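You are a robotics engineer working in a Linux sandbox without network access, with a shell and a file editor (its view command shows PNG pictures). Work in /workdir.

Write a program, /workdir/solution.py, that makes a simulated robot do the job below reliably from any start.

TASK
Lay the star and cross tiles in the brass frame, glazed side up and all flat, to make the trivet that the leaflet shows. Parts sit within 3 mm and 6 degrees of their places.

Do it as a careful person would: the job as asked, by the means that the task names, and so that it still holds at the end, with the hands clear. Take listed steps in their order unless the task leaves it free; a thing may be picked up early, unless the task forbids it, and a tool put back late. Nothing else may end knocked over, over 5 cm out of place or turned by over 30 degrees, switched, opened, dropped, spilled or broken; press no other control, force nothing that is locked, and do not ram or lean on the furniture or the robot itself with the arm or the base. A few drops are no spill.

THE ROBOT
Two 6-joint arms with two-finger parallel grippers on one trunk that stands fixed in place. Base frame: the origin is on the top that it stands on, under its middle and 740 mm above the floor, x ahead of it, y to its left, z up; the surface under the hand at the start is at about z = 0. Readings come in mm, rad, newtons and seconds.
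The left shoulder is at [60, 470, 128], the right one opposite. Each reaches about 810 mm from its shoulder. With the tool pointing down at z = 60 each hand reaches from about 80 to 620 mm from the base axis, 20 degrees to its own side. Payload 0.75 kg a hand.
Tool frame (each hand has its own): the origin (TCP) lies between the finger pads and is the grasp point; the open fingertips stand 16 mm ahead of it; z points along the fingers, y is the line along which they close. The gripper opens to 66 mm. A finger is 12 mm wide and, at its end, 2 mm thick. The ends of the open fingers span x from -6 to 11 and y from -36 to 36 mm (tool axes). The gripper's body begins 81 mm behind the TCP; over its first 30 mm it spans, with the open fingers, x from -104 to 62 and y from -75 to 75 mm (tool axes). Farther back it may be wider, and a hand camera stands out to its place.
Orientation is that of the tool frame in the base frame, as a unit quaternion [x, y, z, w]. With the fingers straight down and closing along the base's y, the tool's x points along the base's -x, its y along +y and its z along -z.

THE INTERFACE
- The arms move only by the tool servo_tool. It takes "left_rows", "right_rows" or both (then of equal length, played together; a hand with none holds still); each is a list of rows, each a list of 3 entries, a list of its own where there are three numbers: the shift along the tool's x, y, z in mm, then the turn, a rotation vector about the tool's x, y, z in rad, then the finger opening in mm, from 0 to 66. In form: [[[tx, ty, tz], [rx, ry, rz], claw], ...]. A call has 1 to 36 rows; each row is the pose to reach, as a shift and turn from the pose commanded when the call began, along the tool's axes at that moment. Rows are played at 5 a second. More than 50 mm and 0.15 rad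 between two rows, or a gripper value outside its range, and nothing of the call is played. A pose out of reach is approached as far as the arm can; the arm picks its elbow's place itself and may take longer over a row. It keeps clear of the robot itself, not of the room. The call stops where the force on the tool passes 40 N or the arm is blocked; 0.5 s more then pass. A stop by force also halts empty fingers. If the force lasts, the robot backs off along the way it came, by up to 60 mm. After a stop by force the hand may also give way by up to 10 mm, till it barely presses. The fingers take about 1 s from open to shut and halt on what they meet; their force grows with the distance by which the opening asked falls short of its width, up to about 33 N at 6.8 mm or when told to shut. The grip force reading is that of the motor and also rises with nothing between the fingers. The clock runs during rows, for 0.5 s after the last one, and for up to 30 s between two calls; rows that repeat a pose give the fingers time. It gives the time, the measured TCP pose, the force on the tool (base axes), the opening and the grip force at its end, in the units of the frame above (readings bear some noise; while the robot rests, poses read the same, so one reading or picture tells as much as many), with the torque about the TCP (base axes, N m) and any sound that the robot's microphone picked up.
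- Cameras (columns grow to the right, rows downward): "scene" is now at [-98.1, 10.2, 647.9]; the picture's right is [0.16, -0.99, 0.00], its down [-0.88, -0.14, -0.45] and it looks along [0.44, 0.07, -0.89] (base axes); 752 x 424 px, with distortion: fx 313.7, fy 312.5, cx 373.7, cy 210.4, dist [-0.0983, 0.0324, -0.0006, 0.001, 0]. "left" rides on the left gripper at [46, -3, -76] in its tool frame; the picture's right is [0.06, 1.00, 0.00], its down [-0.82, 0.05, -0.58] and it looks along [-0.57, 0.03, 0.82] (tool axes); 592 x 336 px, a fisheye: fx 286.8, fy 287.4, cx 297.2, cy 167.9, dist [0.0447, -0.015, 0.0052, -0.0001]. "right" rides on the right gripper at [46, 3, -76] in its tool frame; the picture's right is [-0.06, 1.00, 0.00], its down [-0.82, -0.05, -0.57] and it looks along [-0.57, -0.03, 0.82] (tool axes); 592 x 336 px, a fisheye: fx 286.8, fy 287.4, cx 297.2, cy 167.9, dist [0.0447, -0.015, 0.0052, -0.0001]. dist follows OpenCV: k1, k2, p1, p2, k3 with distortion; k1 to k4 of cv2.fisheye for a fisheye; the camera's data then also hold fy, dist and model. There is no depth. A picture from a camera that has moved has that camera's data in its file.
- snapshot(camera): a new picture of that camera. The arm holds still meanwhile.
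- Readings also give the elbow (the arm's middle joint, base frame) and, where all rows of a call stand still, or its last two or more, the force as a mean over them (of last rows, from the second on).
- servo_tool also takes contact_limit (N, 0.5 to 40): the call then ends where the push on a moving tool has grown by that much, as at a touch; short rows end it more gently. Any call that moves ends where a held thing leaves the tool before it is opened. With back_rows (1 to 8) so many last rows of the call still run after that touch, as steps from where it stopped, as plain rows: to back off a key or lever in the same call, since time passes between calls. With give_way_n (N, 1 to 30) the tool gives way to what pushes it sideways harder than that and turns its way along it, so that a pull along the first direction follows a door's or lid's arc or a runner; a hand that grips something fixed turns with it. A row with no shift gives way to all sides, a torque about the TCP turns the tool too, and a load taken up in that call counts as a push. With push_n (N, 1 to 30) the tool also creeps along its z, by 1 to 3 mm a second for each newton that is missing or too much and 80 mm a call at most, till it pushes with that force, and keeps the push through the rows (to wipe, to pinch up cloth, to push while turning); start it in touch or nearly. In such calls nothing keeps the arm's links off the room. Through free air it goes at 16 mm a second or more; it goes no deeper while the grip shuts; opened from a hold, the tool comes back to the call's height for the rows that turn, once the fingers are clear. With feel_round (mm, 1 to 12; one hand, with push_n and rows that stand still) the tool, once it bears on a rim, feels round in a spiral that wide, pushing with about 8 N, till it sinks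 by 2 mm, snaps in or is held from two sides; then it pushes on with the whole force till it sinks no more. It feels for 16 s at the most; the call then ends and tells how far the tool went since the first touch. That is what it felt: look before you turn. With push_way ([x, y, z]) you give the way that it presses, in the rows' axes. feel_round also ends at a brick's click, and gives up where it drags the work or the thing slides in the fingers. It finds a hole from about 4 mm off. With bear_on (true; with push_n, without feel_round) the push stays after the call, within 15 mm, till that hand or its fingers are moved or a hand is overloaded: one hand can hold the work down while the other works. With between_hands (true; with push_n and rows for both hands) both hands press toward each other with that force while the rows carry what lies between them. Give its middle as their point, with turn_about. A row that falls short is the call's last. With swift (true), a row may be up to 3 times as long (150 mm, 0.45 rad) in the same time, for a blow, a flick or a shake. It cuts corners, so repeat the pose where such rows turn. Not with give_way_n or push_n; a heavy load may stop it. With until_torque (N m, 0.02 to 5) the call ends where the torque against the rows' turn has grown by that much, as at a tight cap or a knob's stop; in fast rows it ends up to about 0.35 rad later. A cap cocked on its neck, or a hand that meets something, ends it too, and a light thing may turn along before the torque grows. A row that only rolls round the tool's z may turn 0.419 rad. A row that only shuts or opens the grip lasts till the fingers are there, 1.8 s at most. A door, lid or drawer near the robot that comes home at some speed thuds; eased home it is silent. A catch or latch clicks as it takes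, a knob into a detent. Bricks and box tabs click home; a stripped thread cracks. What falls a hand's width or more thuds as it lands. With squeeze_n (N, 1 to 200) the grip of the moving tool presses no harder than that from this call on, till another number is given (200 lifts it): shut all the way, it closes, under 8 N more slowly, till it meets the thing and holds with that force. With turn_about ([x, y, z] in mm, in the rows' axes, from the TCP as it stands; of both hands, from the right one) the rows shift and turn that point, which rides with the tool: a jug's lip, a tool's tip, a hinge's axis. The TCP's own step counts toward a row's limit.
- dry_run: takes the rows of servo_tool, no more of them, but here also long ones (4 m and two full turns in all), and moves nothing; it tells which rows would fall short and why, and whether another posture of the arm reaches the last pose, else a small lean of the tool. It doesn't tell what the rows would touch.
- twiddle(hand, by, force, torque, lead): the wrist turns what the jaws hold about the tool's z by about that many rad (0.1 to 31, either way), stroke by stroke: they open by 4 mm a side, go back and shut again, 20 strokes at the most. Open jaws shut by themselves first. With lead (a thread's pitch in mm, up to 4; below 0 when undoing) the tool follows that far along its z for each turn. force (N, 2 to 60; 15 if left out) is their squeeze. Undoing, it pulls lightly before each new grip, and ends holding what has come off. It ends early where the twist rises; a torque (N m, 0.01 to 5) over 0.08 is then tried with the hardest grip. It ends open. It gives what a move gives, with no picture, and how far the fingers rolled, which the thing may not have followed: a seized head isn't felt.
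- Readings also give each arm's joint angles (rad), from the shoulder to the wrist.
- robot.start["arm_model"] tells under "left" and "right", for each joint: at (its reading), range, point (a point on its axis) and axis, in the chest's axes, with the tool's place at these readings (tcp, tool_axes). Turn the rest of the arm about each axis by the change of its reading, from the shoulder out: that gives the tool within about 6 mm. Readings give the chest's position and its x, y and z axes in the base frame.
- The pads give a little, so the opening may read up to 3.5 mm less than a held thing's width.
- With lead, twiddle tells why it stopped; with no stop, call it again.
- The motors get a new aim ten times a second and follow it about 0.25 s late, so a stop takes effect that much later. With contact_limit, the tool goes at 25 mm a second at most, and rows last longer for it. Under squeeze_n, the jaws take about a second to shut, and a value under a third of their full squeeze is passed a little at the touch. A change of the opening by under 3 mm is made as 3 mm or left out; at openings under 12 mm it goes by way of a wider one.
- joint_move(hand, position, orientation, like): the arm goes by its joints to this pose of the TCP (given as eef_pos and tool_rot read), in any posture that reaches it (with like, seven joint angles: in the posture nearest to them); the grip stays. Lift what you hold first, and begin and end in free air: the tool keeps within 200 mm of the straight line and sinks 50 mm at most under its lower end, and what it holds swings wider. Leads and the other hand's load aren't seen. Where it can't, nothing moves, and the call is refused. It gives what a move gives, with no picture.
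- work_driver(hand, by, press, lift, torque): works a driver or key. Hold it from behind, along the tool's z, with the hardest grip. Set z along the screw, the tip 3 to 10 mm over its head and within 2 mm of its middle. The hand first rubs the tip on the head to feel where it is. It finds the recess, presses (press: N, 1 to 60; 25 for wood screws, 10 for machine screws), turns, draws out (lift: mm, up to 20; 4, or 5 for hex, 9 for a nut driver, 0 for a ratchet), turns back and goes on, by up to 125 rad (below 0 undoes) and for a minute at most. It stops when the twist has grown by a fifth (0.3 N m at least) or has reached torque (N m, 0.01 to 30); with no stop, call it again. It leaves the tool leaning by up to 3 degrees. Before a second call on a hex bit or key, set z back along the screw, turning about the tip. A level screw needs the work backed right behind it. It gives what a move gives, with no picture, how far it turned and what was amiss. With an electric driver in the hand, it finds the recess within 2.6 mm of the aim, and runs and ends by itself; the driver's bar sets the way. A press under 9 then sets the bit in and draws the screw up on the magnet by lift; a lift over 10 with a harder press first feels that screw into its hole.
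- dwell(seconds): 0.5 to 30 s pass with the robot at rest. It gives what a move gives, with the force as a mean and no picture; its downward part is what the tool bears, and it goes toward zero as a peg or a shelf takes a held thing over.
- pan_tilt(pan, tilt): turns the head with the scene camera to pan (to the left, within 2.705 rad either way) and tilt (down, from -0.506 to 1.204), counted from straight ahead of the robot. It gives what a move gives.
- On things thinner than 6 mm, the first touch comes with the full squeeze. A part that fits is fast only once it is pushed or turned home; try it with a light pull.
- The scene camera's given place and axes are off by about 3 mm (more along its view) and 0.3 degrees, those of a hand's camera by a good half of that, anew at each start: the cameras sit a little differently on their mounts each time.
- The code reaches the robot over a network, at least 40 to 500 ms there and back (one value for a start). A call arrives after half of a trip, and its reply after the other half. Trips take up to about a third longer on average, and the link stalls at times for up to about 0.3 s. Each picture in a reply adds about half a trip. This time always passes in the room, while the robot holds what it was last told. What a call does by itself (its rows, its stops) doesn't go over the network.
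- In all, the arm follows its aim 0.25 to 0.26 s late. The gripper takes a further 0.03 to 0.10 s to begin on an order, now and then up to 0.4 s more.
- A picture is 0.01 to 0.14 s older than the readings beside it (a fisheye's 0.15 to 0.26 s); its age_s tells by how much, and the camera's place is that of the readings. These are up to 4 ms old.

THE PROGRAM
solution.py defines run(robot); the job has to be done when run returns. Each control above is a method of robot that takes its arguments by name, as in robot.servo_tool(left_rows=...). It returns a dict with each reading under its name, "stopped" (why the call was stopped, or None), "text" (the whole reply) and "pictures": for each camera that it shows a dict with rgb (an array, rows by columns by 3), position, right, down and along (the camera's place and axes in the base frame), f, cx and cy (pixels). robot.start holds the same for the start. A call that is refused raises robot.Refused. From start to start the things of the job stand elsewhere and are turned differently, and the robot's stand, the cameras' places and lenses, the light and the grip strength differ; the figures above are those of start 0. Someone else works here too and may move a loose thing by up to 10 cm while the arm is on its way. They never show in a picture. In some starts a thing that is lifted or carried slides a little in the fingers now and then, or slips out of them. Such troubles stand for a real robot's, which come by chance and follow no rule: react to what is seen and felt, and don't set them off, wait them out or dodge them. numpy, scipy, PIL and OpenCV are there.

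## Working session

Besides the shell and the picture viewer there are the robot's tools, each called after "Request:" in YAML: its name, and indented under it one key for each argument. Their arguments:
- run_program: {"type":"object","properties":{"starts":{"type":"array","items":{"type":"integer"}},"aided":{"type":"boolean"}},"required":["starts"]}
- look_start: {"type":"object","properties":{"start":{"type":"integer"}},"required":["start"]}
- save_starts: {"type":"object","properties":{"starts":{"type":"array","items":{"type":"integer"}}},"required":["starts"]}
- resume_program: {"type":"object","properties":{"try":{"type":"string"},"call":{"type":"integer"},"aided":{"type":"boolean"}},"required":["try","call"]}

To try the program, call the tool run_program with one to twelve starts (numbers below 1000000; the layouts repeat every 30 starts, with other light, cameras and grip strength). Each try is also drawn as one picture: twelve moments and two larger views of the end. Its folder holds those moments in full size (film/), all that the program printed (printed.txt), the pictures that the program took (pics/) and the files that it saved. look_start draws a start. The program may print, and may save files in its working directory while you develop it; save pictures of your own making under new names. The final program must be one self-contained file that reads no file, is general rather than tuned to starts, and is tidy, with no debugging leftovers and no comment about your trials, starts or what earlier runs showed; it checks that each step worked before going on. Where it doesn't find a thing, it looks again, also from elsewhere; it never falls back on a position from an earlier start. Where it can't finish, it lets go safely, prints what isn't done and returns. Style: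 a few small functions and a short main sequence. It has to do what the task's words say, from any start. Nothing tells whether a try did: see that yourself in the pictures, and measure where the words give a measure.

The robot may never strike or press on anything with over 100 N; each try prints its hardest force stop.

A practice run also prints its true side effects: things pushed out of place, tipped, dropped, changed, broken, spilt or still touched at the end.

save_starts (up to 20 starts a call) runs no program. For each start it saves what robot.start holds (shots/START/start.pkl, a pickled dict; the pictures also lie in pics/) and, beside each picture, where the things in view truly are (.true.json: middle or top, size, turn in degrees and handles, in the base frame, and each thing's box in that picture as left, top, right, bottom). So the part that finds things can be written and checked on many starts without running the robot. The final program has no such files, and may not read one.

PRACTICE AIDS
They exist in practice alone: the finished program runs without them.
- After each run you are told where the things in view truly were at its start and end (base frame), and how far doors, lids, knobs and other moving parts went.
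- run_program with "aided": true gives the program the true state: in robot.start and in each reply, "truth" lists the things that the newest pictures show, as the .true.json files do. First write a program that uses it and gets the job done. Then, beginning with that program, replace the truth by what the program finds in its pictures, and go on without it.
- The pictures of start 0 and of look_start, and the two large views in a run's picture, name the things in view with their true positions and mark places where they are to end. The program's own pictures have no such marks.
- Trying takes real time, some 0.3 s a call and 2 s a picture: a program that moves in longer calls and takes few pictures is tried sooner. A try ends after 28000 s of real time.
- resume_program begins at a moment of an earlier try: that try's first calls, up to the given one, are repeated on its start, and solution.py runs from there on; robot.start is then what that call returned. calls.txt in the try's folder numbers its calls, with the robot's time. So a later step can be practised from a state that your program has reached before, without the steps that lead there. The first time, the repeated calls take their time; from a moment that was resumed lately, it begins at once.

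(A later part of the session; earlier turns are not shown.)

```bash
cd /workdir && cat src/g_job.py
```

```text
# ---------------------------------------------------------------- getting about and looking

SIDES = (0, 0), (110, 15), (-110, 15)           # how far round a thing each further look goes, and how it slants


def miss(tool, goal, up):
    """How far the hand is beside a goal (mm, with its turn counted in), and how far above it."""
    off = tip(tool) - tip(goal)
    return max(np.linalg.norm(np.cross(off, up)), angle(inv(goal) @ tool) / 2), off @ up


def as_read(goal, tool, ground):
    """A goal that the hand's camera shows, with the way there corrected by the lean that level ground seems to have."""
    way = tip(goal) - tip(tool)
    return pose(apply(levelling(ground), way) - way) @ goal if tilt(ground) < 8 else goal


class Eyes(Scene):
    """Brings the cameras where they are needed, and keeps the scene up to date."""

    def __init__(self, robot):
        super().__init__()
        self.robot, self.arms = robot, [Arm(robot, "left"), Arm(robot, "right")]
        self.places, self.bound_for = [], None
        self.hints, self.blanks = [], []        # spots where a tile should be, and those that had none
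        self.unchecked = []                     # filled places that want a look

    def move(self, arm, tool):
        if tip(arm.tool)[2] < CRUISE - 15:
            arm.glide(cruising(backed(arm.tool, 15)))
        arm.regain_aim()
        for stop in self.route(arm, tool) if self.table else [tool]:
            arm.glide(stop)

    def park(self, arms):
        for arm in arms:
            if distance(arm.tool, arm.home) > 30:
                self.move(arm, arm.home)

    def travel(self, arm, tool):
        """Brings a hand to a pose over the work, with the other one out of the way."""
        self.bound_for = tool
        self.park(other for other in self.arms if other is not arm)
        self.move(arm, tool)

    def overview(self, pan=0.0):
        self.robot.pan_tilt(pan=pan, tilt=1.0)
        return Table(View(self.robot.snapshot(camera="scene")["pictures"]["scene"]))

    def survey(self):
        """Looks at the table from the head, and forgets the tiles that aren't where they were."""
        self.park(self.arms)
        table = next((table for table in map(self.overview, (0.0, 0.2, -0.2)) if table.frame is not None), None)
        if table is None:
            raise Setback("the frame isn't to be seen")
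        frame = table.frame
        if self.frame is None:
            self.places = pattern(frame, table.leaflet)
        else:
            frame = frame @ turn(Z, 90 * round((heading(self.frame) - heading(frame)) / 90))
            if distance(frame, self.frame) > 5 or angle(inv(frame) @ self.frame) > 3:
                for arm in self.arms:
                    arm.frame = None
        self.table, self.frame = table, frame
        self.loose = [piece for piece in self.loose if table.odd[table.region(piece.slices()[0], 6)].mean() > 0.15]
        table.odd[table.region(apply(frame, np.c_[square(80), np.zeros(4)]), 8)] = 0.2
        for piece in self.loose:
            table.explain(piece)

    def identify(self, spot, first_side):
        """The tile at a spot that isn't known yet, seen from more sides unless it clearly lies glaze up."""
        views, pieces, arms, piece, sure = [], [], self.arms, None, 0
        for around, slant in SIDES:
            arm, tool = self.viewpoint(arms, spot, 70, first_side + around, slant)
            if arm is not None:
                self.travel(arm, tool)
                views, arms = views + [arm.look()], [arm]
                pieces += candidates(views[-1], spot, known=self.loose + self.in_frame(self.frame_for(arm)))
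                piece, sure = recognise(views, pieces) if pieces else (None, 0)
                if sure > 0.6 and (tilt(piece.pose) < 40 or len(views) > 1):
                    break
        return arms[0], piece if sure > 0.39 else None

    def missing(self):
        wanted = collections.Counter(place.kind for place in self.places if place not in self.laid)
        return wanted - collections.Counter(piece.kind for piece in self.loose)

    def search(self):
        """Looks from near by at the likeliest spot for a tile that is missing."""
        spot = self.hints.pop() if self.hints else self.table.next_spot(self.blanks)
        arm, piece = self.identify(spot, 55 * sum(np.linalg.norm(spot - blank) < 25 for blank in self.blanks))
        if piece is None:
            self.blanks.append(spot)
            return self.survey()
        self.loose.append(piece)
        self.table.explain(piece)
        if piece in self.strays() and tilt(piece.pose) < 40:
            self.adopt(arm, piece)

    def adopt(self, arm, piece):
        """Counts a tile that the hand's camera has found in the frame as laid, if it is about where it belongs."""
        self.see_frame(arm, arm.look(), 13)
        T = inv(arm.frame) @ piece.pose
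        for place in self.places:
            if place.kind is piece.kind and place not in self.laid and distance(place.pose, T) < 12:
                self.loose.remove(piece)
                self.laid[place] = Piece(piece.kind, T)
                self.see_laid(arm, arm.look(), place)

    def see_frame(self, arm, view, span):
        frame = self.frame_for(arm)
        tiles = self.in_frame(frame) + self.strays() + ([Piece(arm.held.kind, arm.tool @ arm.held.pose)] if arm.held else [])
        arm.frame, sure = relocate(covered(view, [cut for piece in tiles for cut in piece.slices()]), FRAME, frame,
                                   24 if arm.frame is None else span)
        if sure < 0.4:
            arm.frame = None
            raise Setback("the frame isn't where it was")

    def see_piece(self, arm, piece, span):
        T, sure = relocate(arm.look(), piece.kind, piece.pose, span)
        if sure < 0.37:
            self.loose.remove(piece)
            self.hints.append(piece.middle())
            raise Setback(f"the {piece.kind.name} tile isn't where it was")
        piece.pose = T

    def see_held(self, arm, view):
        """Measures the tile in the fingers, and tells whether it is there."""
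        held = arm.held
        T, sure = relocate(view, held.kind, arm.tool @ held.pose, 3, (2, 2, 2, 0.05, 0.05, 0.05))
        for piece in candidates(view, apply(arm.tool, held.middle()), [held.kind], 16) if sure < 0.5 else ():
            other, surer = relocate(view, held.kind, min(alike(piece), key=lambda at: angle(inv(at) @ T)), 0)
            if surer > sure:
                T, sure = other, surer
        if sure > 0.33:
            held.pose = inv(arm.tool) @ T
        return sure > 0.33

    def see_laid(self, arm, view, place):
        """Measures a laid tile in the frame, and tells whether it is there."""
        piece = self.laid[place]
        T, sure = relocate(view, piece.kind.face, arm.frame @ piece.pose, 5)
        T = inv(arm.frame) @ T
        there = sure > 0.5 and T[2, 3] > THICK / 2 - 4
        if tilt(T) < 4 and T[2, 3] < THICK / 2 + 2.5:
            eye = apply(inv(arm.frame), view.place[:3, 3])
            way = T[:3, 3] + THICK / 2 * Z - eye
            T = pose(eye + way * (THICK - eye[2]) / way[2] - THICK / 2 * Z) @ turn(Z, heading(T))
        if there:
            piece.pose = T
        return there

    def inspect(self, arm, span):
        """Measures the unchecked tiles that the hand's camera sees well."""
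        view = arm.look()
        self.see_frame(arm, view, span)
        for place in list(self.unchecked):
            face, T = place.kind.face, arm.frame @ place.pose
            clear = len(Outline(view, face, T).edges) > 0.6 * len(face.edges) and distance(view.place, T) < 190
            if clear and self.see_laid(arm, view, place):
                self.unchecked.remove(place)

    def look_at_frame(self, arms, point, height, *side):
        arm, tool = self.viewpoint(arms, apply(self.frame, point), height, *side)
        if arm is not None:
            self.travel(arm, tool)
            self.inspect(arm, 13)

    def check(self, place):
        """Looks for a laid tile from several sides, and counts it as missing if it isn't there."""
        for side in SIDES:
            self.look_at_frame(self.arms, self.laid[place].middle(), 60, *side)
            if place not in self.unchecked:
                return
        self.unchecked.remove(place)
        self.hints.append(apply(self.frame, self.laid.pop(place).middle()))


# ---------------------------------------------------------------- handling tiles

class Job(Eyes):
    def __init__(self, robot):
        super().__init__(robot)
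        self.nudges, self.upset = collections.Counter(), True

    def lower(self, arm, sight, leeway, up=Z):
        """Comes straight down on a goal from a height that is clear, and again from above while the hand is off.

        sight(span) looks, and gives the goal and that height."""
        goal, clear = sight(13)
        for attempt in range(7):
            for height in (clear + 14, clear):
                arm.glide(pose(height * up) @ goal)
                goal, clear = sight(5)
            beside, over = miss(arm.tool, goal, up)
            if beside < leeway + attempt / 6:
                arm.glide(pose(-over * up) @ arm.tool)
                goal, clear = sight(3)
                beside, over = miss(arm.tool, goal, up)
                if beside < leeway + 0.4 + attempt / 6 and abs(over) < 1.3 + attempt / 6:
                    return
        raise Setback("the hand doesn't come to rest where it should")

    def take(self, grip):
        arm, piece = grip.arm, grip.piece

        def sight(span):
            self.see_piece(arm, piece, span)
            goal = piece.pose @ grip.tool
            top = apply(piece.pose, piece.kind.corners)[:, 2].max()
            return as_read(goal, arm.tool, piece.pose), top + 6 - tip(goal)[2]

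        self.travel(arm, cruising(backed(piece.pose @ grip.tool, 25)))
        arm.grip(grip.opening)
        closing = (piece.pose @ grip.tool)[:3, 1]
        self.lower(arm, sight, 2, unit(Z - closing[2] * closing) if abs(closing[2]) > 0.1 else Z)
        self.loose.remove(piece)
        self.hints.append(piece.middle())
        arm.grip(0)
        if not -4 < arm.gap - grip.width < 2.5:
            arm.grip(grip.opening)
            raise Setback(f"the fingers didn't close on the {piece.kind.name} tile as they should")
        arm.held, self.hints = Piece(piece.kind, inv(arm.tool) @ piece.pose), []
        arm.glide(cruising(arm.tool))
        if not self.see_held(arm, arm.look()):
            raise Setback(f"the {piece.kind.name} tile didn't come up well")

    def release_height(self, arm, seated, opening):
        """How far over its seat a tile is when the fingers are as low as they can go with room to open."""
        points = np.vstack([finger_points(gap) for gap in np.linspace(arm.gap, opening, 3)])
        return next((height for height in np.arange(0.5, 12, 0.5)
                     if self.finger_room(apply(above(seated, height), points), arm.frame) > 1), None)

    def lay(self, grip, place):
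        arm, seat = grip.arm, self.aim_for(place) @ self.placing(grip, place)[1]

        def sight(span):
            view = arm.look()
            if not self.see_held(arm, view):
                raise Setback(f"the {place.kind.name} tile has slipped")
            self.see_frame(arm, view, span)
            seated = arm.frame @ seat @ inv(arm.held.pose)
            height = self.release_height(arm, seated, grip.opening)
            if height is None or not arm.reaches(seated):
                raise Setback(f"there is no room to lay the {place.kind.name} tile")
            goal = seated @ pose(height * arm.held.pose[:3, 2])
            return as_read(goal, arm.tool, arm.frame), max(11, THICK + 3 - height)

        self.travel(arm, cruising(arm.frame @ seat @ inv(arm.held.pose)))
        self.unchecked = list(self.laid) if place is self.places[-1] else self.neighbours(place)
        self.lower(arm, sight, 1.1)
        arm.held, self.laid[place], self.nudges[place] = None, Piece(place.kind, seat), 0
        self.unchecked.append(place)
        arm.grip(grip.opening)
        arm.glide(above(arm.tool, 35))
        arm.grip(OPEN)
        self.inspect(arm, 5)

    def set_down(self, arm, tool):
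        """Rests the held tile on the table, lets go, and pushes it over if it stands between the fingers."""
        self.travel(arm, cruising(above(tool, 50)))
        self.see_held(arm, arm.look())
        tool = above(tool, -apply(tool @ arm.held.pose, arm.held.kind.corners)[:, 2].min())
        arm.glide(above(tool, 14))
        arm.glide(above(tool, -8))
        arm.play(arm.line(arm.aim, above(arm.tool, -3), 4)[1:])
        piece, upright = Piece(arm.held.kind, arm.tool @ arm.held.pose), abs(arm.held.pose[1, 2]) > 0.7
        arm.held = None
        self.hints.append(piece.middle() * (1, 1, 0) + 10 * Z)
        arm.grip(OPEN if upright else min(OPEN, arm.gap + 16))
        if upright:
            self.topple(arm, piece)
        arm.glide(backed(arm.tool, 25))
        arm.grip(OPEN)

    def topple(self, arm, piece):
        """Pushes a standing tile over onto its back, with a finger that rises as the glazed face does."""
        T, sure = relocate(arm.look(), piece.kind, piece.pose, 5)
        T = T if sure > 0.37 else piece.pose
        front, heights = unit(T[:3, 2] * (1, 1, 0)), apply(T, piece.kind.corners)[:, 2]
        inner = inset(piece.kind.outline, 4)
        spot = max(apply(T, np.c_[inner, np.full(len(inner), THICK / 2)]), key=lambda point: point[2])
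        spot[2] = min(spot[2], heights.min() + 0.72 * np.ptp(heights))
        start = pose(spot + (4 - OPEN / 2) * front - tip(arm.tool)) @ arm.tool
        arm.glide(start)
        arm.glide(pose(8 * Z - 30 * front) @ start)
        self.hints[-1] -= 15 * front

    def rehandle(self, piece, place=None):
        """Takes a tile to bare cloth, to get it glaze up or into reach; where it is hemmed in, a neighbour instead."""
        self.survey()
        if piece not in self.loose:
            return
        placers = self.placers(self.arms, piece, place) if place else ()
        near = [other for other in self.loose if distance(other.pose, piece.pose) < 100]
        for other in sorted(near, key=lambda other: distance(other.pose, piece.pose)):
            grips = sorted(self.grips(self.arms, other), key=lambda grip: grip.cost + stance(in_hand(grip))[0])[:3]
            cost, tool, grip = min([(np.inf, None, None)] + [
                (*self.free_spot(grip.arm, in_hand(grip), other.middle(), self.table, placers if other is piece else ()), grip)
                for grip in grips], key=first)
            if cost < np.inf:
                self.take(grip)
                return self.set_down(grip.arm, tool)
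        self.loose.remove(piece)
        self.hints.append(piece.middle())
        raise Setback(f"there is no way to take the {piece.kind.name} tile")

    def nudge(self, place):
        """Slides a laid tile home with the shut fingertips resting on its face."""
        piece = self.laid[place]
        spot = np.array([-4.8, -4.8, THICK / 2] if piece.kind is CORNER else [0, 0, THICK / 2])
        arm, tool = self.viewpoint(self.arms, apply(self.frame @ piece.pose, spot), 60)
        if arm is None:
            raise Setback("the frame is out of reach")

        def sight(span):
            view = arm.look()
            self.see_frame(arm, view, span)
            self.see_laid(arm, view, place)
            goal = pose(apply(arm.frame @ piece.pose, spot) + 2 * Z - tip(tool)) @ tool
            return as_read(goal, arm.tool, arm.frame), 11

        self.travel(arm, tool)
        arm.grip(0)
        self.unchecked = self.neighbours(place) + [place]
        self.lower(arm, sight, 2)
        arm.push(-4 * Z)
        for _ in range(8):
            sight(3)
            way = (place.pose[:3, 3] - piece.pose[:3, 3]) * (1, 1, 0)
            if np.linalg.norm(way) < 1.2 and tilt(piece.pose) < 1:
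                break
            arm.push(1.2 * arm.frame[:3, :3] @ unit(way))
        arm.push(12 * Z)
        arm.glide(above(arm.tool, 35))
        arm.grip(OPEN)
        self.inspect(arm, 5)

    def astray(self):
        """The filled places whose tiles don't lie flat and well within the tolerance."""
        return [place for place in self.laid
                if np.linalg.norm(self.offset(place)[:3, 3]) > 2.4 or angle(self.offset(place)) > 3.9]

    def mend(self, place):
        """Slides a tile home; one that lies far off or won't go is counted as loose, if the fingers can get at it."""
        self.nudges[place] += 1
        off, laid = self.offset(place), self.laid.pop(place)
        piece = Piece(place.kind, self.frame @ laid.pose)
        hopeless = self.nudges[place] > 2 or np.linalg.norm(off[:2, 3]) > 8 or abs(heading(off)) > 12
        if hopeless and any(self.grips(self.arms, piece)):
            self.loose.append(piece)
        else:
            self.laid[place] = laid
            self.nudge(place)

    def lay_next(self):
        empty = [place for place in self.places if place not in self.laid]
        place, piece, grip = self.choose(self.arms, [place for place in empty if place.kind is empty[0].kind])
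        if grip is None:
            self.rehandle(piece, place)
        elif grip.arm.frame is None:
            self.look_at_frame([grip.arm], 0 * Z, 110)
        else:
            self.take(grip)
            self.lay(grip, place)

    def free_hands(self):
        """Sets down what a hand still holds, or notes where it was lost."""
        for arm in self.arms:
            if arm.held:
                arm.grip(0)
                if arm.gap < 4:
                    self.hints.append(tip(arm.tool) * (1, 1, 0) + 13 * Z)
                    arm.held, self.unchecked = None, list(self.laid)
                else:
                    self.move(arm, cruising(arm.tool))
                    tool = self.free_spot(arm, arm.held, tip(arm.tool), self.overview())[1]
                    if tool is None:
                        raise Setback("there is no room to set a tile down")
                    self.set_down(arm, tool)
            self.move(arm, cruising(arm.tool))
            arm.grip(OPEN)

    def step(self):
        """Does what is most pressing, and tells whether there was anything."""
        askew = [piece for piece in self.loose if tilt(piece.pose) > 50]
        if self.upset:
            self.free_hands()
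            self.survey()
            self.upset = False
        elif self.missing():
            self.search()
        elif self.strays():
            self.unchecked = list(self.laid)
            self.rehandle(self.strays()[0])
        elif self.unchecked:
            self.check(self.unchecked[0])
        elif self.astray():
            self.mend(self.astray()[0])
        elif len(self.laid) == len(self.places):
            return False
        elif askew:
            self.rehandle(askew[0])
        else:
            self.lay_next()
        return True

    def note_setback(self):
        self.failures += [] if self.bound_for is None else [self.bound_for]
        self.bound_for, self.upset = None, True

    def undone(self):
        left = [f"one {place.kind.name} tile isn't laid" for place in self.places if place not in self.laid]
        left += [f"one {place.kind.name} tile doesn't sit well" for place in self.astray()]
        left += [f"one {place.kind.name} tile isn't checked" for place in self.unchecked]
        return left if self.places else ["the frame wasn't found"]


def run(robot):
    job = Job(robot)
    for _ in range(140):
        try:
            if not job.step():
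                break
        except (Setback, robot.Refused) as setback:
            print("Taking a new look:", setback)
            job.note_setback()
    try:
        job.free_hands()
        job.park(job.arms)
    except (Setback, robot.Refused) as setback:
        print("The hands may not be clear:", setback)
    print("Not done: " + "; ".join(job.undone()) if job.undone() else "The trivet is laid.")
```

```bash
cd /workdir && cat dev.py exp/trace.py exp/sub.py ctx.py build.py
```

```text
import pickle,sys,glob,os,time
for f in sorted(glob.glob('/workdir/src/[a-y]_*.py')): exec(compile(open(f).read(),f,'exec'))
np.set_printoptions(precision=2,suppress=True,linewidth=200)
def rd(h,r): return pose(r[h+'_eef_pos'],Rotation.from_quat(r[h+'_tool_rot']).as_matrix())
def campose(p):
    return pose(p['position'],Rotation.from_matrix(np.array([p['right'],p['down'],p['along']]).T).as_matrix())
def snaps(path):
    D=pickle.load(open(path,'rb'));S=[];last={}
    for e in D['log']:
        if e['kind']!='snap': last[e['hand']]=e; continue
        p=list(e['r']['pictures'].values())[0]; h=e['hand']
        if h!='scene': S.append(dict(h=h,pic=p,r=last[h]['r'],cmd=last[h]['cmd'],gap=last[h]['r'][h+'_finger_gap'],tile=e.get('tile')))
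    return S,D['truth']
def overlay(view,items,centre=None,half=110,z=3,clear=False):
    im=np.clip(view.rgb[:,:,::-1],0,255).astype(np.uint8).copy()
    if clear: im[view.clear==0]=im[view.clear==0]//2+np.array([60,0,60],np.uint8)
    if centre is None: x0=y0=0; sub=im
    else:
        x0,y0=int(centre[0])-half,int(centre[1])-half
        sub=cv2.copyMakeBorder(im,600,600,600,600,cv2.BORDER_CONSTANT)[y0+600:y0+600+2*half,x0+600:x0+600+2*half]
    sub=cv2.resize(sub,None,fx=z,fy=z,interpolation=cv2.INTER_CUBIC)
    for sh,T in items:
        o=Outline(view,sh,T)
        if len(o.edges)<1: continue
        off,cl=o.search(view,2)
        for p,f,c in zip(o.pixels,off,cl):
            u=((p-(x0,y0)+.5)*z-.5)*16
            cv2.circle(sub,(int(u[0]),int(u[1])),12,(0,255,0) if c>.3 and abs(f)<.8 else (0,0,255),-1,cv2.LINE_AA,4)
    return sub
def grid(ims,cols,out):
    h=max(i.shape[0] for i in ims); w=max(i.shape[1] for i in ims); rows=(len(ims)+cols-1)//cols
    M=np.zeros((rows*h,cols*w,3),np.uint8)
    for k,i in enumerate(ims): M[k//cols*h:k//cols*h+i.shape[0],k%cols*w:k%cols*w+i.shape[1]]=i
    cv2.imwrite(out,M)
def label(im,s,y=14): cv2.putText(im,s,(3,y),0,0.45,(0,0,0),3); cv2.putText(im,s,(3,y),0,0.45,(255,255,255),1); return im
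KIND={'black corner tile':CORNER,'teal edge tile':EDGE,'blue star tile':BLUE_STAR,'white star tile':WHITE_STAR,'yellow cross tile':CROSS}
def truepose(t):
    sh=KIND[t['name']]; mid=(sh.outline.max(0)+sh.outline.min(0))/2
    return pose(t['centre'])@turn(Z,t['yaw'])@shift(-mid[0],-mid[1])
MOUNT0={'left':twist([46.44,-2.85,-76.19,-.48988,-.46076,1.45911]),'right':twist([46.55,2.84,-76.15,-.46799,-.49781,1.57491])}
def rays(view,px):
    u=cv2.fisheye.undistortPoints(np.array(px,float).reshape(-1,1,2),np.array([[view.focal[0],0,view.centre[0]],[0,view.focal[1],view.centre[1]],[0,0,1]]),np.array(view.dist)).reshape(-1,2)
    return unit(np.c_[u,np.ones(len(u))])@view.place[:3,:3].T
def mount_of(st,h,pic=None):
    pic=pic or pickle.load(open(f'/workdir/shots/{st}/start.pkl','rb'))['pictures'][h]
    return inv(fit(View(pic,MOUNT0[h]),Fingers(66),np.eye(4),(16,12,8,5,3,2,2),slack=(2,2,2,.002,.002,.002)))@MOUNT0[h]
def views(path,st):
    S,truth=snaps(path);M={h:mount_of(st,h) for h in('left','right')}
    for s in S:
        tool=campose(s['pic'])@inv(MOUNT0[s['h']]);v=View(s['pic'],tool@M[s['h']])
        v=covered(v,[apply(tool,p) for p in Fingers(s['gap']).hulls],3);s['v']=v;s['tool']=tool
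    return S,truth
import json
def alltruth(st):
    T={}
    for f in glob.glob(f'/workdir/shots/{st%30}/pics/*.true.json'):
        d=json.load(open(f))
        for t in d if isinstance(d,list) else d['things']: T[tuple(t['centre'])]=t
    return list(T.values())
def events(run): return pickle.load(open(f'/workdir/runs/{run}/events.pkl','rb'))
SHAPES={**{k.name:k for k in TILES},**{k.name+' face':k.face for k in TILES},'frame':FRAME}
def picture(run,n):
    f=sorted(glob.glob(f'/workdir/runs/{run}/pics/*.png'),key=lambda p:int(os.path.basename(p).split('_')[0]))
    f=[p for p in f if not os.path.basename(p).startswith('000')][n-1]
    d=json.load(open(f[:-4]+'.json')); d['rgb']=cv2.imread(f)[:,:,::-1]; return d
def eview(run,e):
    v=View(picture(run,e['n']),e['place']); v.clear=np.unpackbits(e['clear']).reshape(v.clear.shape); return v
def show(run,e,T=None,half=70,z=3):
    v=eview(run,e); T=e['T'] if T is None else T; sh=SHAPES[e['shape']]
    im=overlay(v,[(sh,T)],None if sh is FRAME else v.project(T[:3,3]),half,1 if sh is FRAME else z,True)
    return label(im,'p%d %s %.2f'%(e['n'],e['shape'],support(v,sh,T)[0]))
import re
def handview(run,n,M={}):
    p=picture(run,n); f=sorted(glob.glob(f'/workdir/runs/{run}/pics/*.png'),key=lambda p:int(os.path.basename(p).split('_')[0]))
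    h=[x for x in f if not os.path.basename(x).startswith('000')][n-1].split('_')[-1][:-4]
    if (run,h) not in M:
        d=json.load(open(f'/workdir/runs/{run}/pics/000_{h}.json')); d['rgb']=cv2.imread(f'/workdir/runs/{run}/pics/000_{h}.png')[:,:,::-1]; M[run,h]=mount_of(0,h,d)
    tool=campose(p)@inv(MOUNT0[h])
    return covered(View(p,tool@M[run,h]),[apply(tool,q) for q in Fingers(66).hulls],3)
def episodes(run):
    out=[]
    for l in open(f'/workdir/runs/{run}/trace.txt'):
        m=re.match(r'\s*(\d+) c\d+ p(\d+)\s+recog (\d) \[([^\]]*)\] (.*) share (\S+)',l)
        if m:
            if m[3]=='1': out.append(dict(run=run,spot=np.array(m[4].split(),float),n=[],res=[],t=int(m[1])))
            out[-1]['n'].append(int(m[2])); out[-1]['res'].append((m[5],float(m[6])))
    return out


# ---- development only
import pickle, time, traceback
np.set_printoptions(precision=1, suppress=True, linewidth=200)
TRACE = dict(n=0, t=0.0, calls=0, truth=None, events=[])
def say(*a): print("%4.0f c%d p%d" % (TRACE["t"], TRACE["calls"], TRACE["n"]), *a, file=TRACE.setdefault("f", open("trace.txt", "a")), flush=True)
CAP = 2300
class TimeUp(Exception): pass
class Spy:
    def __init__(self, robot): self.r = robot; self.start = robot.start; self.Refused = robot.Refused
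    def __getattr__(self, name):
        def call(**k):
            if TRACE["t"] > CAP: raise TimeUp()
            r = getattr(self.r, name)(**k); TRACE["calls"] += 1
            TRACE["t"] = r.get("time_s", TRACE["t"]); TRACE["last"] = r if "time_s" in r else TRACE.get("last")
            if name == "snapshot": TRACE["n"] += 1; TRACE["truth"] = r.get("truth")
            if r.get("stopped"): say("STOPPED", r["stopped"])
            return r
        return call
def brief(T): return "%s h%.1f t%.1f" % (T[:3, 3], heading(T), tilt(T))
def six(T): return "%s %s" % (T[:3, 3], np.degrees(rotvec(T)))
def wrapf(owner, name, after=None, before=None):
    old = owner[name] if isinstance(owner, dict) else getattr(owner, name)
    def new(*a, **k):
        pre = before(*a, **k) if before else None
        t = time.process_time(); r = old(*a, **k)
        if after: after(r, pre, time.process_time() - t, *a, **k)
        return r
    if isinstance(owner, dict): owner[name] = new
    else: setattr(owner, name, new)
def shape_name(s): return getattr(s, "name", None) or ("frame" if s is FRAME else next((k.name + " face" for k in TILES if k.face is s), "shape"))
def on_reloc(r, pre, dt, view, shape, T, span, *a, **k):
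    say("  reloc", shape_name(shape), "share %.2f len %d" % (r[1], support(view, shape, r[0])[1]), "moved", r[0][:3, 3] - T[:3, 3], np.degrees(rotvec(r[0] @ inv(T))), "%.1fs" % dt)
    TRACE["events"].append(dict(kind="reloc", n=TRACE["n"], shape=shape_name(shape), T0=T, T=r[0], share=r[1], place=view.place, clear=np.packbits(view.clear), truth=TRACE["truth"]))
def on_recog(r, pre, dt, views, *a, **k):
    say("  recog", len(views), TRACE["spot"], r[0] and (r[0].kind.name, r[0].middle(), round(tilt(r[0].pose))), "share %.2f %.1fs" % (r[1], dt))
    if r[0]: TRACE["events"].append(dict(kind="recog", n=TRACE["n"], shape=r[0].kind.name, T=r[0].pose, share=r[1], place=views[-1].place, clear=np.packbits(views[-1].clear), truth=TRACE["truth"]))
def on_glide(r, pre, dt, arm, T):
    say("  glide", arm.name[0], "%.0f" % distance(pre, T), "to", tip(T), "err", tip(arm.tool) - tip(T), np.degrees(rotvec(arm.tool @ inv(T))), "F", np.array(TRACE["last"][arm.name + "_ft_force"]))
    TRACE["events"].append(dict(kind="glide", n=TRACE["n"], arm=arm.name, start=pre, T=T, tool=arm.tool, aim=arm.aim))
wrapf(globals(), "relocate", on_reloc)
wrapf(globals(), "recognise", on_recog)
wrapf(globals(), "miss", lambda r, *a: say("  miss", np.array(r), "release", TRACE.get("release")))
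wrapf(Eyes, "identify", None, lambda j, spot, side: TRACE.update(spot=spot))
wrapf(Eyes, "check", None, lambda j, p: say("CHECK", j.places.index(p)))
wrapf(Eyes, "adopt", lambda r, p, dt, j, a, q: say("ADOPT", q not in j.loose))
wrapf(Arm, "glide", on_glide, lambda arm, T: arm.tool)
wrapf(Arm, "grip", lambda r, p, dt, arm, o: say("  grip", o, "gap", arm.gap, "force", TRACE["last"][arm.name + "_grasp_force"]))
wrapf(Eyes, "survey", lambda r, p, dt, j: say("SURVEY frame", brief(j.frame), "leaflet", brief(j.table.leaflet), "loose", len(j.loose), "%.1fs" % dt))
wrapf(Job, "take", None, lambda j, g: say("TAKE", g.arm.name, g.piece.kind.name, g.piece.middle(), "tilt %.0f" % tilt(g.piece.pose), "lean %.0f" % (180 - tilt(g.tool)), "w", g.width, "open", g.opening, "cost %.1f" % g.cost))
wrapf(Job, "lay", None, lambda j, g, p: say("LAY", j.places.index(p), "held off", six(g.tool @ g.arm.held.pose)))
wrapf(Job, "set_down", None, lambda j, arm, T: say("SET DOWN", tip(T), "lean %.0f" % (180 - tilt(T)), "tile tilt %.0f" % tilt(T @ arm.held.pose)))
wrapf(Job, "topple", None, lambda *a: say("TOPPLE"))
wrapf(Job, "nudge", None, lambda j, p: say("NUDGE", j.places.index(p), six(j.offset(p))))
wrapf(Job, "release_height", lambda r, *a: TRACE.update(release=r))
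wrapf(Job, "free_spot", lambda r, p, dt, *a: say("  free spot %.1f %.1fs" % (r[0], dt)))
wrapf(Eyes, "see_laid", lambda r, p, dt, j, arm, view, place: say("  seat", j.places.index(place), r, six(j.offset(place))))
wrapf(Arm, "push", lambda r, p, dt, arm, by: say("  push", by, "moved", tip(arm.tool) - p, "F", np.array(TRACE["last"][arm.name + "_ft_force"])), lambda arm, by: tip(arm.tool))
wrapf(Job, "undone", lambda r, p, dt, j: say("FINAL", " ".join("%.1f" % np.linalg.norm(j.offset(q)[:3, 3]) for q in j.places if q in j.laid)))
_init = Setback.__init__
Setback.__init__ = lambda self, text: (say("SETBACK", text), Exception.__init__(self, text))[1]
_run = run
def run(robot):
    try:
        _run(Spy(robot))
    except TimeUp:
        say("TIME UP"); print("TIME UP")
    except Exception:
        say(traceback.format_exc()); raise
    finally:
        pickle.dump(TRACE["events"], open("events.pkl", "wb"))
def sub(path,a,b):
    path='/workdir/src/'+path; s=open(path).read(); assert s.count(a)==1,(path,a,s.count(a)); open(path,'w').write(s.replace(a,b))
def between(path,a,b,new):
    path='/workdir/src/'+path; s=open(path).read(); i=s.index(a); j=s.index(b,i) if b else len(s); open(path,'w').write(s[:i]+new+s[j:])
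import sys,re
# usage: ctx.py run  -> what each setback interrupted
for run in sys.argv[1:]:
    last='';L=open(f'/workdir/runs/{run}/trace.txt').read().split('\n');miss=[]
    for l in L:
        if re.search(r' (TAKE|LAY|SET DOWN|NUDGE|CHECK|TOPPLE)',l): last=l; miss=[]
        m=re.search(r'miss \[\s*(\S+)\s+(\S+)\s*\]',l)
        if m: miss.append('%s/%s'%(m[1],m[2]))
        if 'SETBACK' in l and 'no way' not in l: print(run[4:],last[:110],'=>',l[l.index('SETBACK')+8:][:32],' '.join(miss[:14]))
import sys,glob
# usage: build.py [extra files appended]   -> solution.py
parts=sorted(glob.glob('/workdir/src/[a-y]_*.py'))+sys.argv[1:]
open('/workdir/solution.py','w').write(''.join(open(p).read() for p in parts))
print(len(open('/workdir/solution.py').readlines()),'lines')
```

```bash
cd /workdir && grep -E "TAKE|LAY|SETBACK|SET DOWN|TOPPLE|NUDGE|CHECK|ADOPT|FINAL|recog|TIME" runs/014_start29/trace.txt | cut -c1-150 | awk 'NR>12' | head -70
```

```text
 138 c41 p14   recog 2 [ 270. -308.   13.] ('corner', array([ 244.6, -320. ,   19.9]), 6) share 0.37 0.3s
 152 c44 p15   recog 3 [ 270. -308.   13.] ('corner', array([ 231.6, -318.7,   14.3]), 10) share 0.40 0.8s
 160 c46 p16   recog 1 [ 270. -308.   13.] ('corner', array([ 238.4, -317.7,    6.2]), 179) share 0.25 0.1s
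 168 c48 p17   recog 2 [ 270. -308.   13.] ('corner', array([ 234.9, -316.8,   14.7]), 177) share 0.38 0.3s
 183 c51 p18   recog 3 [ 270. -308.   13.] ('corner', array([ 230.6, -317.2,   16. ]), 4) share 0.34 1.0s
 201 c56 p20   recog 1 [320. 230.  13.] ('corner', array([322.7, 221.6,  14.2]), 3) share 0.59 0.1s
 209 c58 p21   recog 2 [320. 230.  13.] ('corner', array([324.4, 223.2,  14.4]), 6) share 0.55 0.4s
 223 c61 p22   recog 3 [320. 230.  13.] ('corner', array([320.3, 222.6,  13.9]), 3) share 0.60 0.9s
 238 c64 p23   recog 1 [ 316. -150.   13.] ('corner', array([ 302.9, -140.5,   15.5]), 5) share 0.66 0.1s
 250 c67 p24   recog 1 [322. 394.  13.] ('corner', array([333.1, 403.7,  18.6]), 89) share 0.51 0.1s
 258 c69 p25   recog 2 [322. 394.  13.] ('corner', array([336.8, 403.6,  17.6]), 89) share 0.58 0.3s
 272 c72 p26   recog 3 [322. 394.  13.] ('corner', array([332.6, 404.4,  17.8]), 90) share 0.63 0.8s
 286 c75 p27   recog 1 [ 412. -396.   13.] ('corner', array([ 417.1, -392.7,   17.8]), 88) share 0.65 0.1s
 293 c77 p28   recog 2 [ 412. -396.   13.] ('corner', array([ 422.3, -392.9,   17.3]), 89) share 0.64 0.3s
 307 c80 p29   recog 1 [418. 168.  13.] ('edge', array([417. , 165.7,   9.4]), 25) share 0.79 0.1s
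 319 c83 p30   recog 1 [ 236. -138.   13.] ('edge', array([ 221.8, -118.1,   22.8]), 175) share 0.05 0.1s
 327 c85 p31   recog 2 [ 236. -138.   13.] ('edge', array([ 227.2, -114.7,   15.9]), 170) share 0.03 0.4s
 341 c88 p32   recog 3 [ 236. -138.   13.] ('edge', array([ 214.1, -120.9,   -4.4]), 172) share 0.04 0.8s
 358 c93 p34   recog 1 [ 210. -352.   13.] ('edge', array([ 223.1, -322.2,   16.7]), 5) share 0.77 0.1s
 365 c96 p35 TAKE right edge [ 223.1 -322.2   16.7] tilt 5 lean 0 w 8.7 open 22.7 cost 5.8
 398 c109 p40 SET DOWN [ 124. -188.    9.] lean 0 tile tilt 1
 426 c120 p42   recog 1 [ 136.  -204.1   10. ] ('edge', array([ 133.8, -199.3,    6.9]), 4) share 0.82 0.1s
 438 c125 p44 TAKE left corner [332.6 404.4  17.8] tilt 90 lean 90 w 14.0 open 28.0 cost -1.6
 477 c143 p52 SET DOWN [388.  460.   14.2] lean 3 tile tilt 89
 495 c149 p53 TOPPLE
 510 c157 p55   recog 1 [382.7 474.6  10. ] ('corner', array([373.7, 459.4,  20.8]), 91) share 0.76 0.1s
 517 c159 p56   recog 2 [382.7 474.6  10. ] ('corner', array([377.8, 459. ,  19.2]), 92) share 0.72 0.3s
 526 c162 p57 TAKE right corner [ 422.3 -392.9   17.3] tilt 89 lean 90 w 14.0 open 28.0 cost -1.7
 572 c186 p68 SET DOWN [ 484.  -380.    14.2] lean 3 tile tilt 89
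 588 c192 p69 TOPPLE
 603 c200 p71   recog 1 [ 492.7 -364.8   10. ] ('corner', array([ 490.5, -375.6,   22.4]), 88) share 0.40 0.1s
 611 c202 p72   recog 2 [ 492.7 -364.8   10. ] ('corner', array([ 496.8, -377.8,   18.9]), 92) share 0.66 0.3s
 619 c205 p73 TAKE left corner [377.8 459.   19.2] tilt 92 lean 90 w 14.0 open 28.0 cost -1.9
 665 c229 p84 SET DOWN [484.  460.   14.2] lean 0 tile tilt 88
 679 c235 p85 TOPPLE
 695 c243 p87   recog 1 [474.1 474.4  10. ] ('corner', array([468.4, 460.7,  22. ]), 91) share 0.74 0.1s
 702 c245 p88   recog 2 [474.1 474.4  10. ] ('corner', array([472.5, 459.9,  18.9]), 92) share 0.71 0.3s
 711 c248 p89 TAKE right corner [ 496.8 -377.8   18.9] tilt 92 lean 90 w 14.0 open 28.0 cost -1.9
 738 c260 p94 SET DOWN [ 460.  -452.    14.2] lean 0 tile tilt 90
 752 c266 p95 TOPPLE
 768 c274 p97   recog 1 [ 472.4 -438.6   10. ] ('corner', array([ 473. , -448.9,   15.3]), 94) share 0.65 0.1s
 775 c276 p98   recog 2 [ 472.4 -438.6   10. ] ('corner', array([ 476.8, -450.9,   18. ]), 92) share 0.65 0.3s
 784 c279 p99 TAKE left corner [472.5 459.9  18.9] tilt 92 lean 90 w 14.0 open 28.0 cost -1.9
 834 c307 p112 SET DOWN [412.  508.   14.2] lean 0 tile tilt 90
 849 c313 p113 TOPPLE
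 864 c321 p115   recog 1 [403.5 523.5  10. ] ('corner', array([398.3, 509.2,  20.4]), 91) share 0.73 0.1s
 872 c323 p116   recog 2 [403.5 523.5  10. ] ('corner', array([402.2, 509.3,  18.9]), 92) share 0.71 0.4s
 881 c326 p117 TAKE right corner [ 476.8 -450.9   18. ] tilt 92 lean 90 w 14.0 open 28.0 cost -1.9
 908 c338 p122 SET DOWN [ 532.  -404.    14.3] lean 0 tile tilt 89
 922 c344 p123 TOPPLE
 938 c352 p125   recog 1 [ 543.8 -388.5   10. ] ('corner', array([ 544.1, -399.8,   15. ]), 94) share 0.71 0.1s
 945 c354 p126   recog 2 [ 543.8 -388.5   10. ] ('corner', array([ 547.5, -401.2,   18.4]), 93) share 0.70 0.3s
 954 c357 p127 TAKE left corner [402.2 509.3  18.9] tilt 92 lean 90 w 14.0 open 28.0 cost -1.9
1005 c385 p140 SET DOWN [436.  436.   14.2] lean 0 tile tilt 90
1019 c391 p141 TOPPLE
1035 c399 p143   recog 1 [428.3 452.   10. ] ('corner', array([425.7, 462.7,   5.2]), 5) share 0.78 0.1s
1042 c402 p144 TAKE right corner [ 547.5 -401.2   18.4] tilt 93 lean 90 w 14.0 open 28.0 cost -1.9
1079 c420 p152 SET DOWN [ 508.  -476.    14.3] lean 0 tile tilt 90
1093 c426 p153 TOPPLE
1108 c434 p155   recog 1 [ 517.8 -461.5   10. ] ('corner', array([ 519.1, -472.4,   14.5]), 94) share 0.67 0.1s
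1115 c436 p156   recog 2 [ 517.8 -461.5   10. ] ('corner', array([ 521.8, -473.1,   16.3]), 93) share 0.63 0.3s
1124 c439 p157 TAKE right corner [ 521.8 -473.1   16.3] tilt 93 lean 90 w 14.0 open 28.0 cost -1.9
1152 c451 p162 SET DOWN [ 508.  -404.    14.4] lean 3 tile tilt 89
1166 c457 p163 TOPPLE
1181 c465 p165   recog 1 [ 519.5 -388.6   10. ] ('corner', array([ 519.5, -399.7,   15.9]), 94) share 0.68 0.1s
1189 c467 p166   recog 2 [ 519.5 -388.6   10. ] ('corner', array([ 523.4, -401.4,   18.5]), 93) share 0.67 0.4s
1198 c470 p167 TAKE right corner [ 523.4 -401.4   18.5] tilt 93 lean 90 w 14.0 open 28.0 cost -1.9
1244 c494 p178 SET DOWN [ 508.  -332.    14.3] lean 0 tile tilt 90
1259 c500 p179 TOPPLE
1274 c508 p181   recog 1 [ 519.7 -316.6   10. ] ('corner', array([ 520.2, -329.7,   16.1]), 94) share 0.63 0.1s
```

```bash
cd /workdir && ls runs/014_start29 runs/014_start29/film | head -40; python3 ctx.py 014_start6 014_start7 014_start11 014_start13 014_start26 014_start22 014_start8 014_start15 014_start2 014_start4| cut -c1-250
```

```text
runs/014_start29:
calls.txt
events.pkl
film
film.png
pics
printed.txt
solution.py
trace.txt

runs/014_start29/film:
00_0s.png
01_73s.png
02_192s.png
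03_438s.png
04_689s.png
05_881s.png
06_1124s.png
07_1377s.png
08_1645s.png
09_1814s.png
10_2055s.png
11_2302s.png
start6  647 c291 p118 LAY 5 held off [0.  0.7 0.5] [ 0.8 -0.7  0.2] => the hand doesn't come to rest wh 2.6/15.1 3.5/16.9 3.8/14.9 3.7/17.5 8.3/17.3 7.2/12.6 7.6/13.6
start6  749 c344 p137 CHECK 1 => the frame isn't where it was 
start6  851 c384 p151 TAKE left edge [416.8 203.8   9. ] tilt 22 lean 8 w 18.3 open 32.3 cost 2.9 => the hand doesn't come to rest wh 1.5/21.4 3.6/-0.4 2.3/22.5 1.9/23.2 3.9/0.5 2.9/23.9 1.2/21.7 3.5/1.8 1.4/22.5 3.3/0.4 2.4/21.1 4.8/0.6
start6  982 c454 p180 LAY 7 held off [-0.1 -1.4  1.9] [ 0.7 -0.6 -0.7] => the frame isn't where it was 
start6 1048 c479 p185 CHECK 3 => the frame isn't where it was 
start6 1097 c495 p190 TAKE left edge [107.  146.    4.7] tilt 5 lean 0 w 18.3 open 32.3 cost 3.5 => the edge tile isn't where it was 
start7  176 c55 p20 TAKE right corner [ 264.7 -118.6    9.9] tilt 75 lean 90 w 14.0 open 28.0 cost -1.5 => the hand doesn't come to rest wh 1.8/26.1 3.4/0.8 1.8/25.7 3.5/1.3 1.6/26.2 3.6/0.7 2.3/25.3 3.5/2.3 1.8/25.5 4./2.1 2.1/25.7 4./0.8 1.8/26. 3.
start7  992 c430 p167 TAKE right edge [ 411.9 -272.5   13.3] tilt 11 lean 16 w 18.3 open 32.3 cost 3.5 => the hand doesn't come to rest wh 1.7/13.7 2.6/0.8 2.7/16.8 1.8/16.4 2.8/0.6 2.2/18.1 3.6/-1.1 1.3/16.4 3.8/0.6 2.5/18. 3.4/-0.6 1.7/17.1 4.1/0.
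start11  428 c164 p59 TAKE right corner [  99.3 -162.4   12.1] tilt 94 lean 90 w 14.0 open 28.0 cost -1.5 => the hand doesn't come to rest wh 1.6/24.8 3.5/0.7 1.9/23.5 4.4/1.8 2./24.8 4.7/0.2 1.7/23.6 3.9/0.8 1.6/23.6 3.4/1.1 2.2/23.7 3.7/1.2 2./23.3
start11  532 c221 p83 TAKE right corner [ 104.9 -154.9   18.2] tilt 94 lean 90 w 14.0 open 28.0 cost -1.9 => the hand doesn't come to rest wh 2.8/24.5 2.8/23.8 1.5/24.7 3.5/0.7 1.2/24.3 3.1/0.6 2./24.5 3.4/-0. 1.9/24.4 3.9/1.4 2.6/24.3 4.7/0.7
start11  619 c272 p105 TAKE right corner [ 104.5 -154.6   16.9] tilt 93 lean 90 w 14.0 open 28.0 cost 2.1 => the hand doesn't come to rest wh 1./23.8 3.4/-0.1 1.7/24.7 2.9/0.3 1.1/23.9 3.3/0.2 1.5/23.7 3.9/0.7 1.4/24.6 3.9/0.2 2./24.8 3.5/-0.6 1.5/25
start11  712 c327 p129 TAKE right corner [ 104.9 -154.    17. ] tilt 93 lean 90 w 14.0 open 28.0 cost 2.5 => the hand doesn't come to rest wh 2.1/24.5 1.9/23.9 4.2/0.5 1.5/24. 4./1. 2.5/24.7 4.9/0.4 1.8/23.6 3.9/1.5 1.4/22.8 3.6/1.5 0.9/24.4 3.5/1.3
start11 1839 c895 p355 TAKE right white star [ 250.6 -406.7   16. ] tilt 19 lean 0 w 54 open 66.0 cost 2.2 => the white star tile isn't where  
start13  479 c199 p73 TAKE right corner [ 298.1 -237.    15.8] tilt 4 lean 0 w 8.7 open 22.7 cost 0.3 => the corner tile isn't where it w 
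start13  933 c416 p160 LAY 6 held off [-0.1  0.6  1.9] [ 0.3  0.2 -0.2] => the hand doesn't come to rest wh 1.4/16.4 2.8/14.8 2.8/16.1 2.5/15.5 2.7/15. 2./15.7 3./15.4
start13 1286 c599 p233 LAY 9 held off [ 0.2 -0.3 -0.2] [-0.3 -0.1 -0. ] => the left arm didn't get there: s 
start13 1378 c629 p243 NUDGE 3 [1.  2.5 0. ] [ 0.   0.  -4.6] => the frame isn't where it was 0.8/11.1
start13 1648 c761 p295 TAKE left blue star [232.3  -2.3  26.5] tilt 17 lean 0 w 54 open 66.0 cost 1.0 => the left arm didn't get there: s 0.4/20.9 1.1/-0.8
start26  217 c60 p19 TAKE right corner [399.9 -77.6  -1. ] tilt 75 lean 90 w 14.0 open 28.0 cost -0.5 => the hand doesn't come to rest wh 1.5/19.7 3.4/2.2 1.5/18.2 3.2/2.8 0.9/18.8 3.5/2.4 2.6/17.6 0.4/19.2 3.3/2. 0.7/18.6 3.6/2.1 2.8/17.9 2.6/2.8
start26  317 c113 p42 TAKE right corner [409.3 -81.8  -1.1] tilt 75 lean 90 w 14.0 open 28.0 cost -1.0 => the hand doesn't come to rest wh 1.5/18.3 1.7/2.5 0.9/18.2 2.7/2.1 1.6/18.4 2.1/1.9 0.9/17.8 3.1/2. 1.5/18. 2.3/2.4 3.4/17. 2.4/16.7 2.8/2.7
start26 1228 c534 p211 LAY 9 held off [ 1.1 -0.7  0.1] [-0.1  0.5 -0.6] => the left arm didn't get there: s 
start26 1342 c592 p234 TAKE left white star [213.9 346.   15.9] tilt 2 lean 0 w 54 open 66.0 cost 1.0 => the left arm didn't get there: s 1./12.5 0.6/-0.5
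start26 1419 c623 p244 TAKE left white star [215.1 347.7  15.7] tilt 2 lean 0 w 54 open 66.0 cost 1.1 => the left arm didn't get there: s 0.3/12.9 0.3/-0.3
start26 1559 c685 p268 TAKE right white star [ 232.8 -378.3   14.8] tilt 18 lean 0 w 54 open 66.0 cost 2.2 => the hand doesn't come to rest wh 2.1/20.9 2.1/21.3 4.7/-0.6 3./19.8 2.6/21.7 2.7/21.5 2.9/20.8 3.3/19.8
start26 1641 c727 p285 TAKE right white star [ 241.6 -379.2   18.1] tilt 19 lean 0 w 54 open 66.0 cost 2.3 => the hand doesn't come to rest wh 1.2/21. 3.7/0.3 3.2/21.5 3.8/21.3 3./21.6 3.3/21.7 3.7/21.9 3.4/21.9
start26 1718 c768 p302 TAKE right white star [ 241.2 -378.7   17.9] tilt 18 lean 0 w 54 open 66.0 cost 2.5 => the hand doesn't come to rest wh 2.4/21.1 2.9/21.7 3.3/21.5 3.2/21.5 3.4/21.7 3.3/22.1 3.5/21.4
start26 1796 c807 p318 TAKE right white star [ 241.6 -379.2   18.3] tilt 19 lean 0 w 54 open 66.0 cost 2.9 => the hand doesn't come to rest wh 2.9/21.6 2.2/22.3 2./22.3 4./0.8 3.6/22.1 2.4/22.3 5.4/0.9 2.5/21.9 5.6/1.1 2.8/22.1 4.8/1.1
start26 1886 c854 p338 TAKE right white star [ 242.2 -381.2   17.6] tilt 19 lean 0 w 54 open 66.0 cost 2.9 => the hand doesn't come to rest wh 3./21.6 3.2/22.3 2.9/22.1 2.6/21.9 2.7/22.1 4.8/0.4 2.6/22.2 5.1/-0.3 2.1/21.9 4.8/1.1
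start26 1969 c899 p357 TAKE right white star [ 241.2 -381.    17.2] tilt 18 lean 0 w 54 open 66.0 cost 3.7 => the hand doesn't come to rest wh 2.3/22.8 2.7/22.2 2.7/21.6 3.6/22. 2.8/21.9 2.3/22.3 4.8/0.4 3./21.3 4.6/0.1
start26 2049 c942 p375 TAKE right white star [ 242.9 -380.9   17.8] tilt 19 lean 0 w 54 open 66.0 cost 3.7 => the hand doesn't come to rest wh 1.6/21.7 4.4/0.6 2.4/21.9 3.4/21.6 3.3/22.6 3.1/21.2 3.6/21.1 2.1/21.8 4.5/0.1
start26 2133 c985 p393 TAKE right white star [ 243.8 -380.3   17.5] tilt 18 lean 0 w 54 open 66.0 cost 6.0 => the hand doesn't come to rest wh 1.9/20.5 3.6/1.1 2.5/22.2 3.1/21. 2.6/22.7 2.4/22.2 4.4/0.2 2.6/21.4 4.6/0.8 3.1/21.6
start26 2217 c1030 p412 TAKE right white star [ 244.4 -378.    18.3] tilt 19 lean 0 w 54 open 66.0 cost 5.9 => the hand doesn't come to rest wh 1.5/20.9 3.5/-0. 1.9/21.4 4.7/0.3 2.9/21.3 2.9/21.4 3.2/22.3 2.8/20.9 4.4/1.1 2.6/21.5 4.6/1.2
start22  228 c73 p27 SET DOWN [   4.  -188.    15.7] lean 48 tile tilt 97 => the right arm didn't get there:  
start22  997 c459 p176 LAY 9 held off [ 0.2 -0.4 -0.1] [-0.4 -0.5 -0. ] => the left arm didn't get there: s 
```

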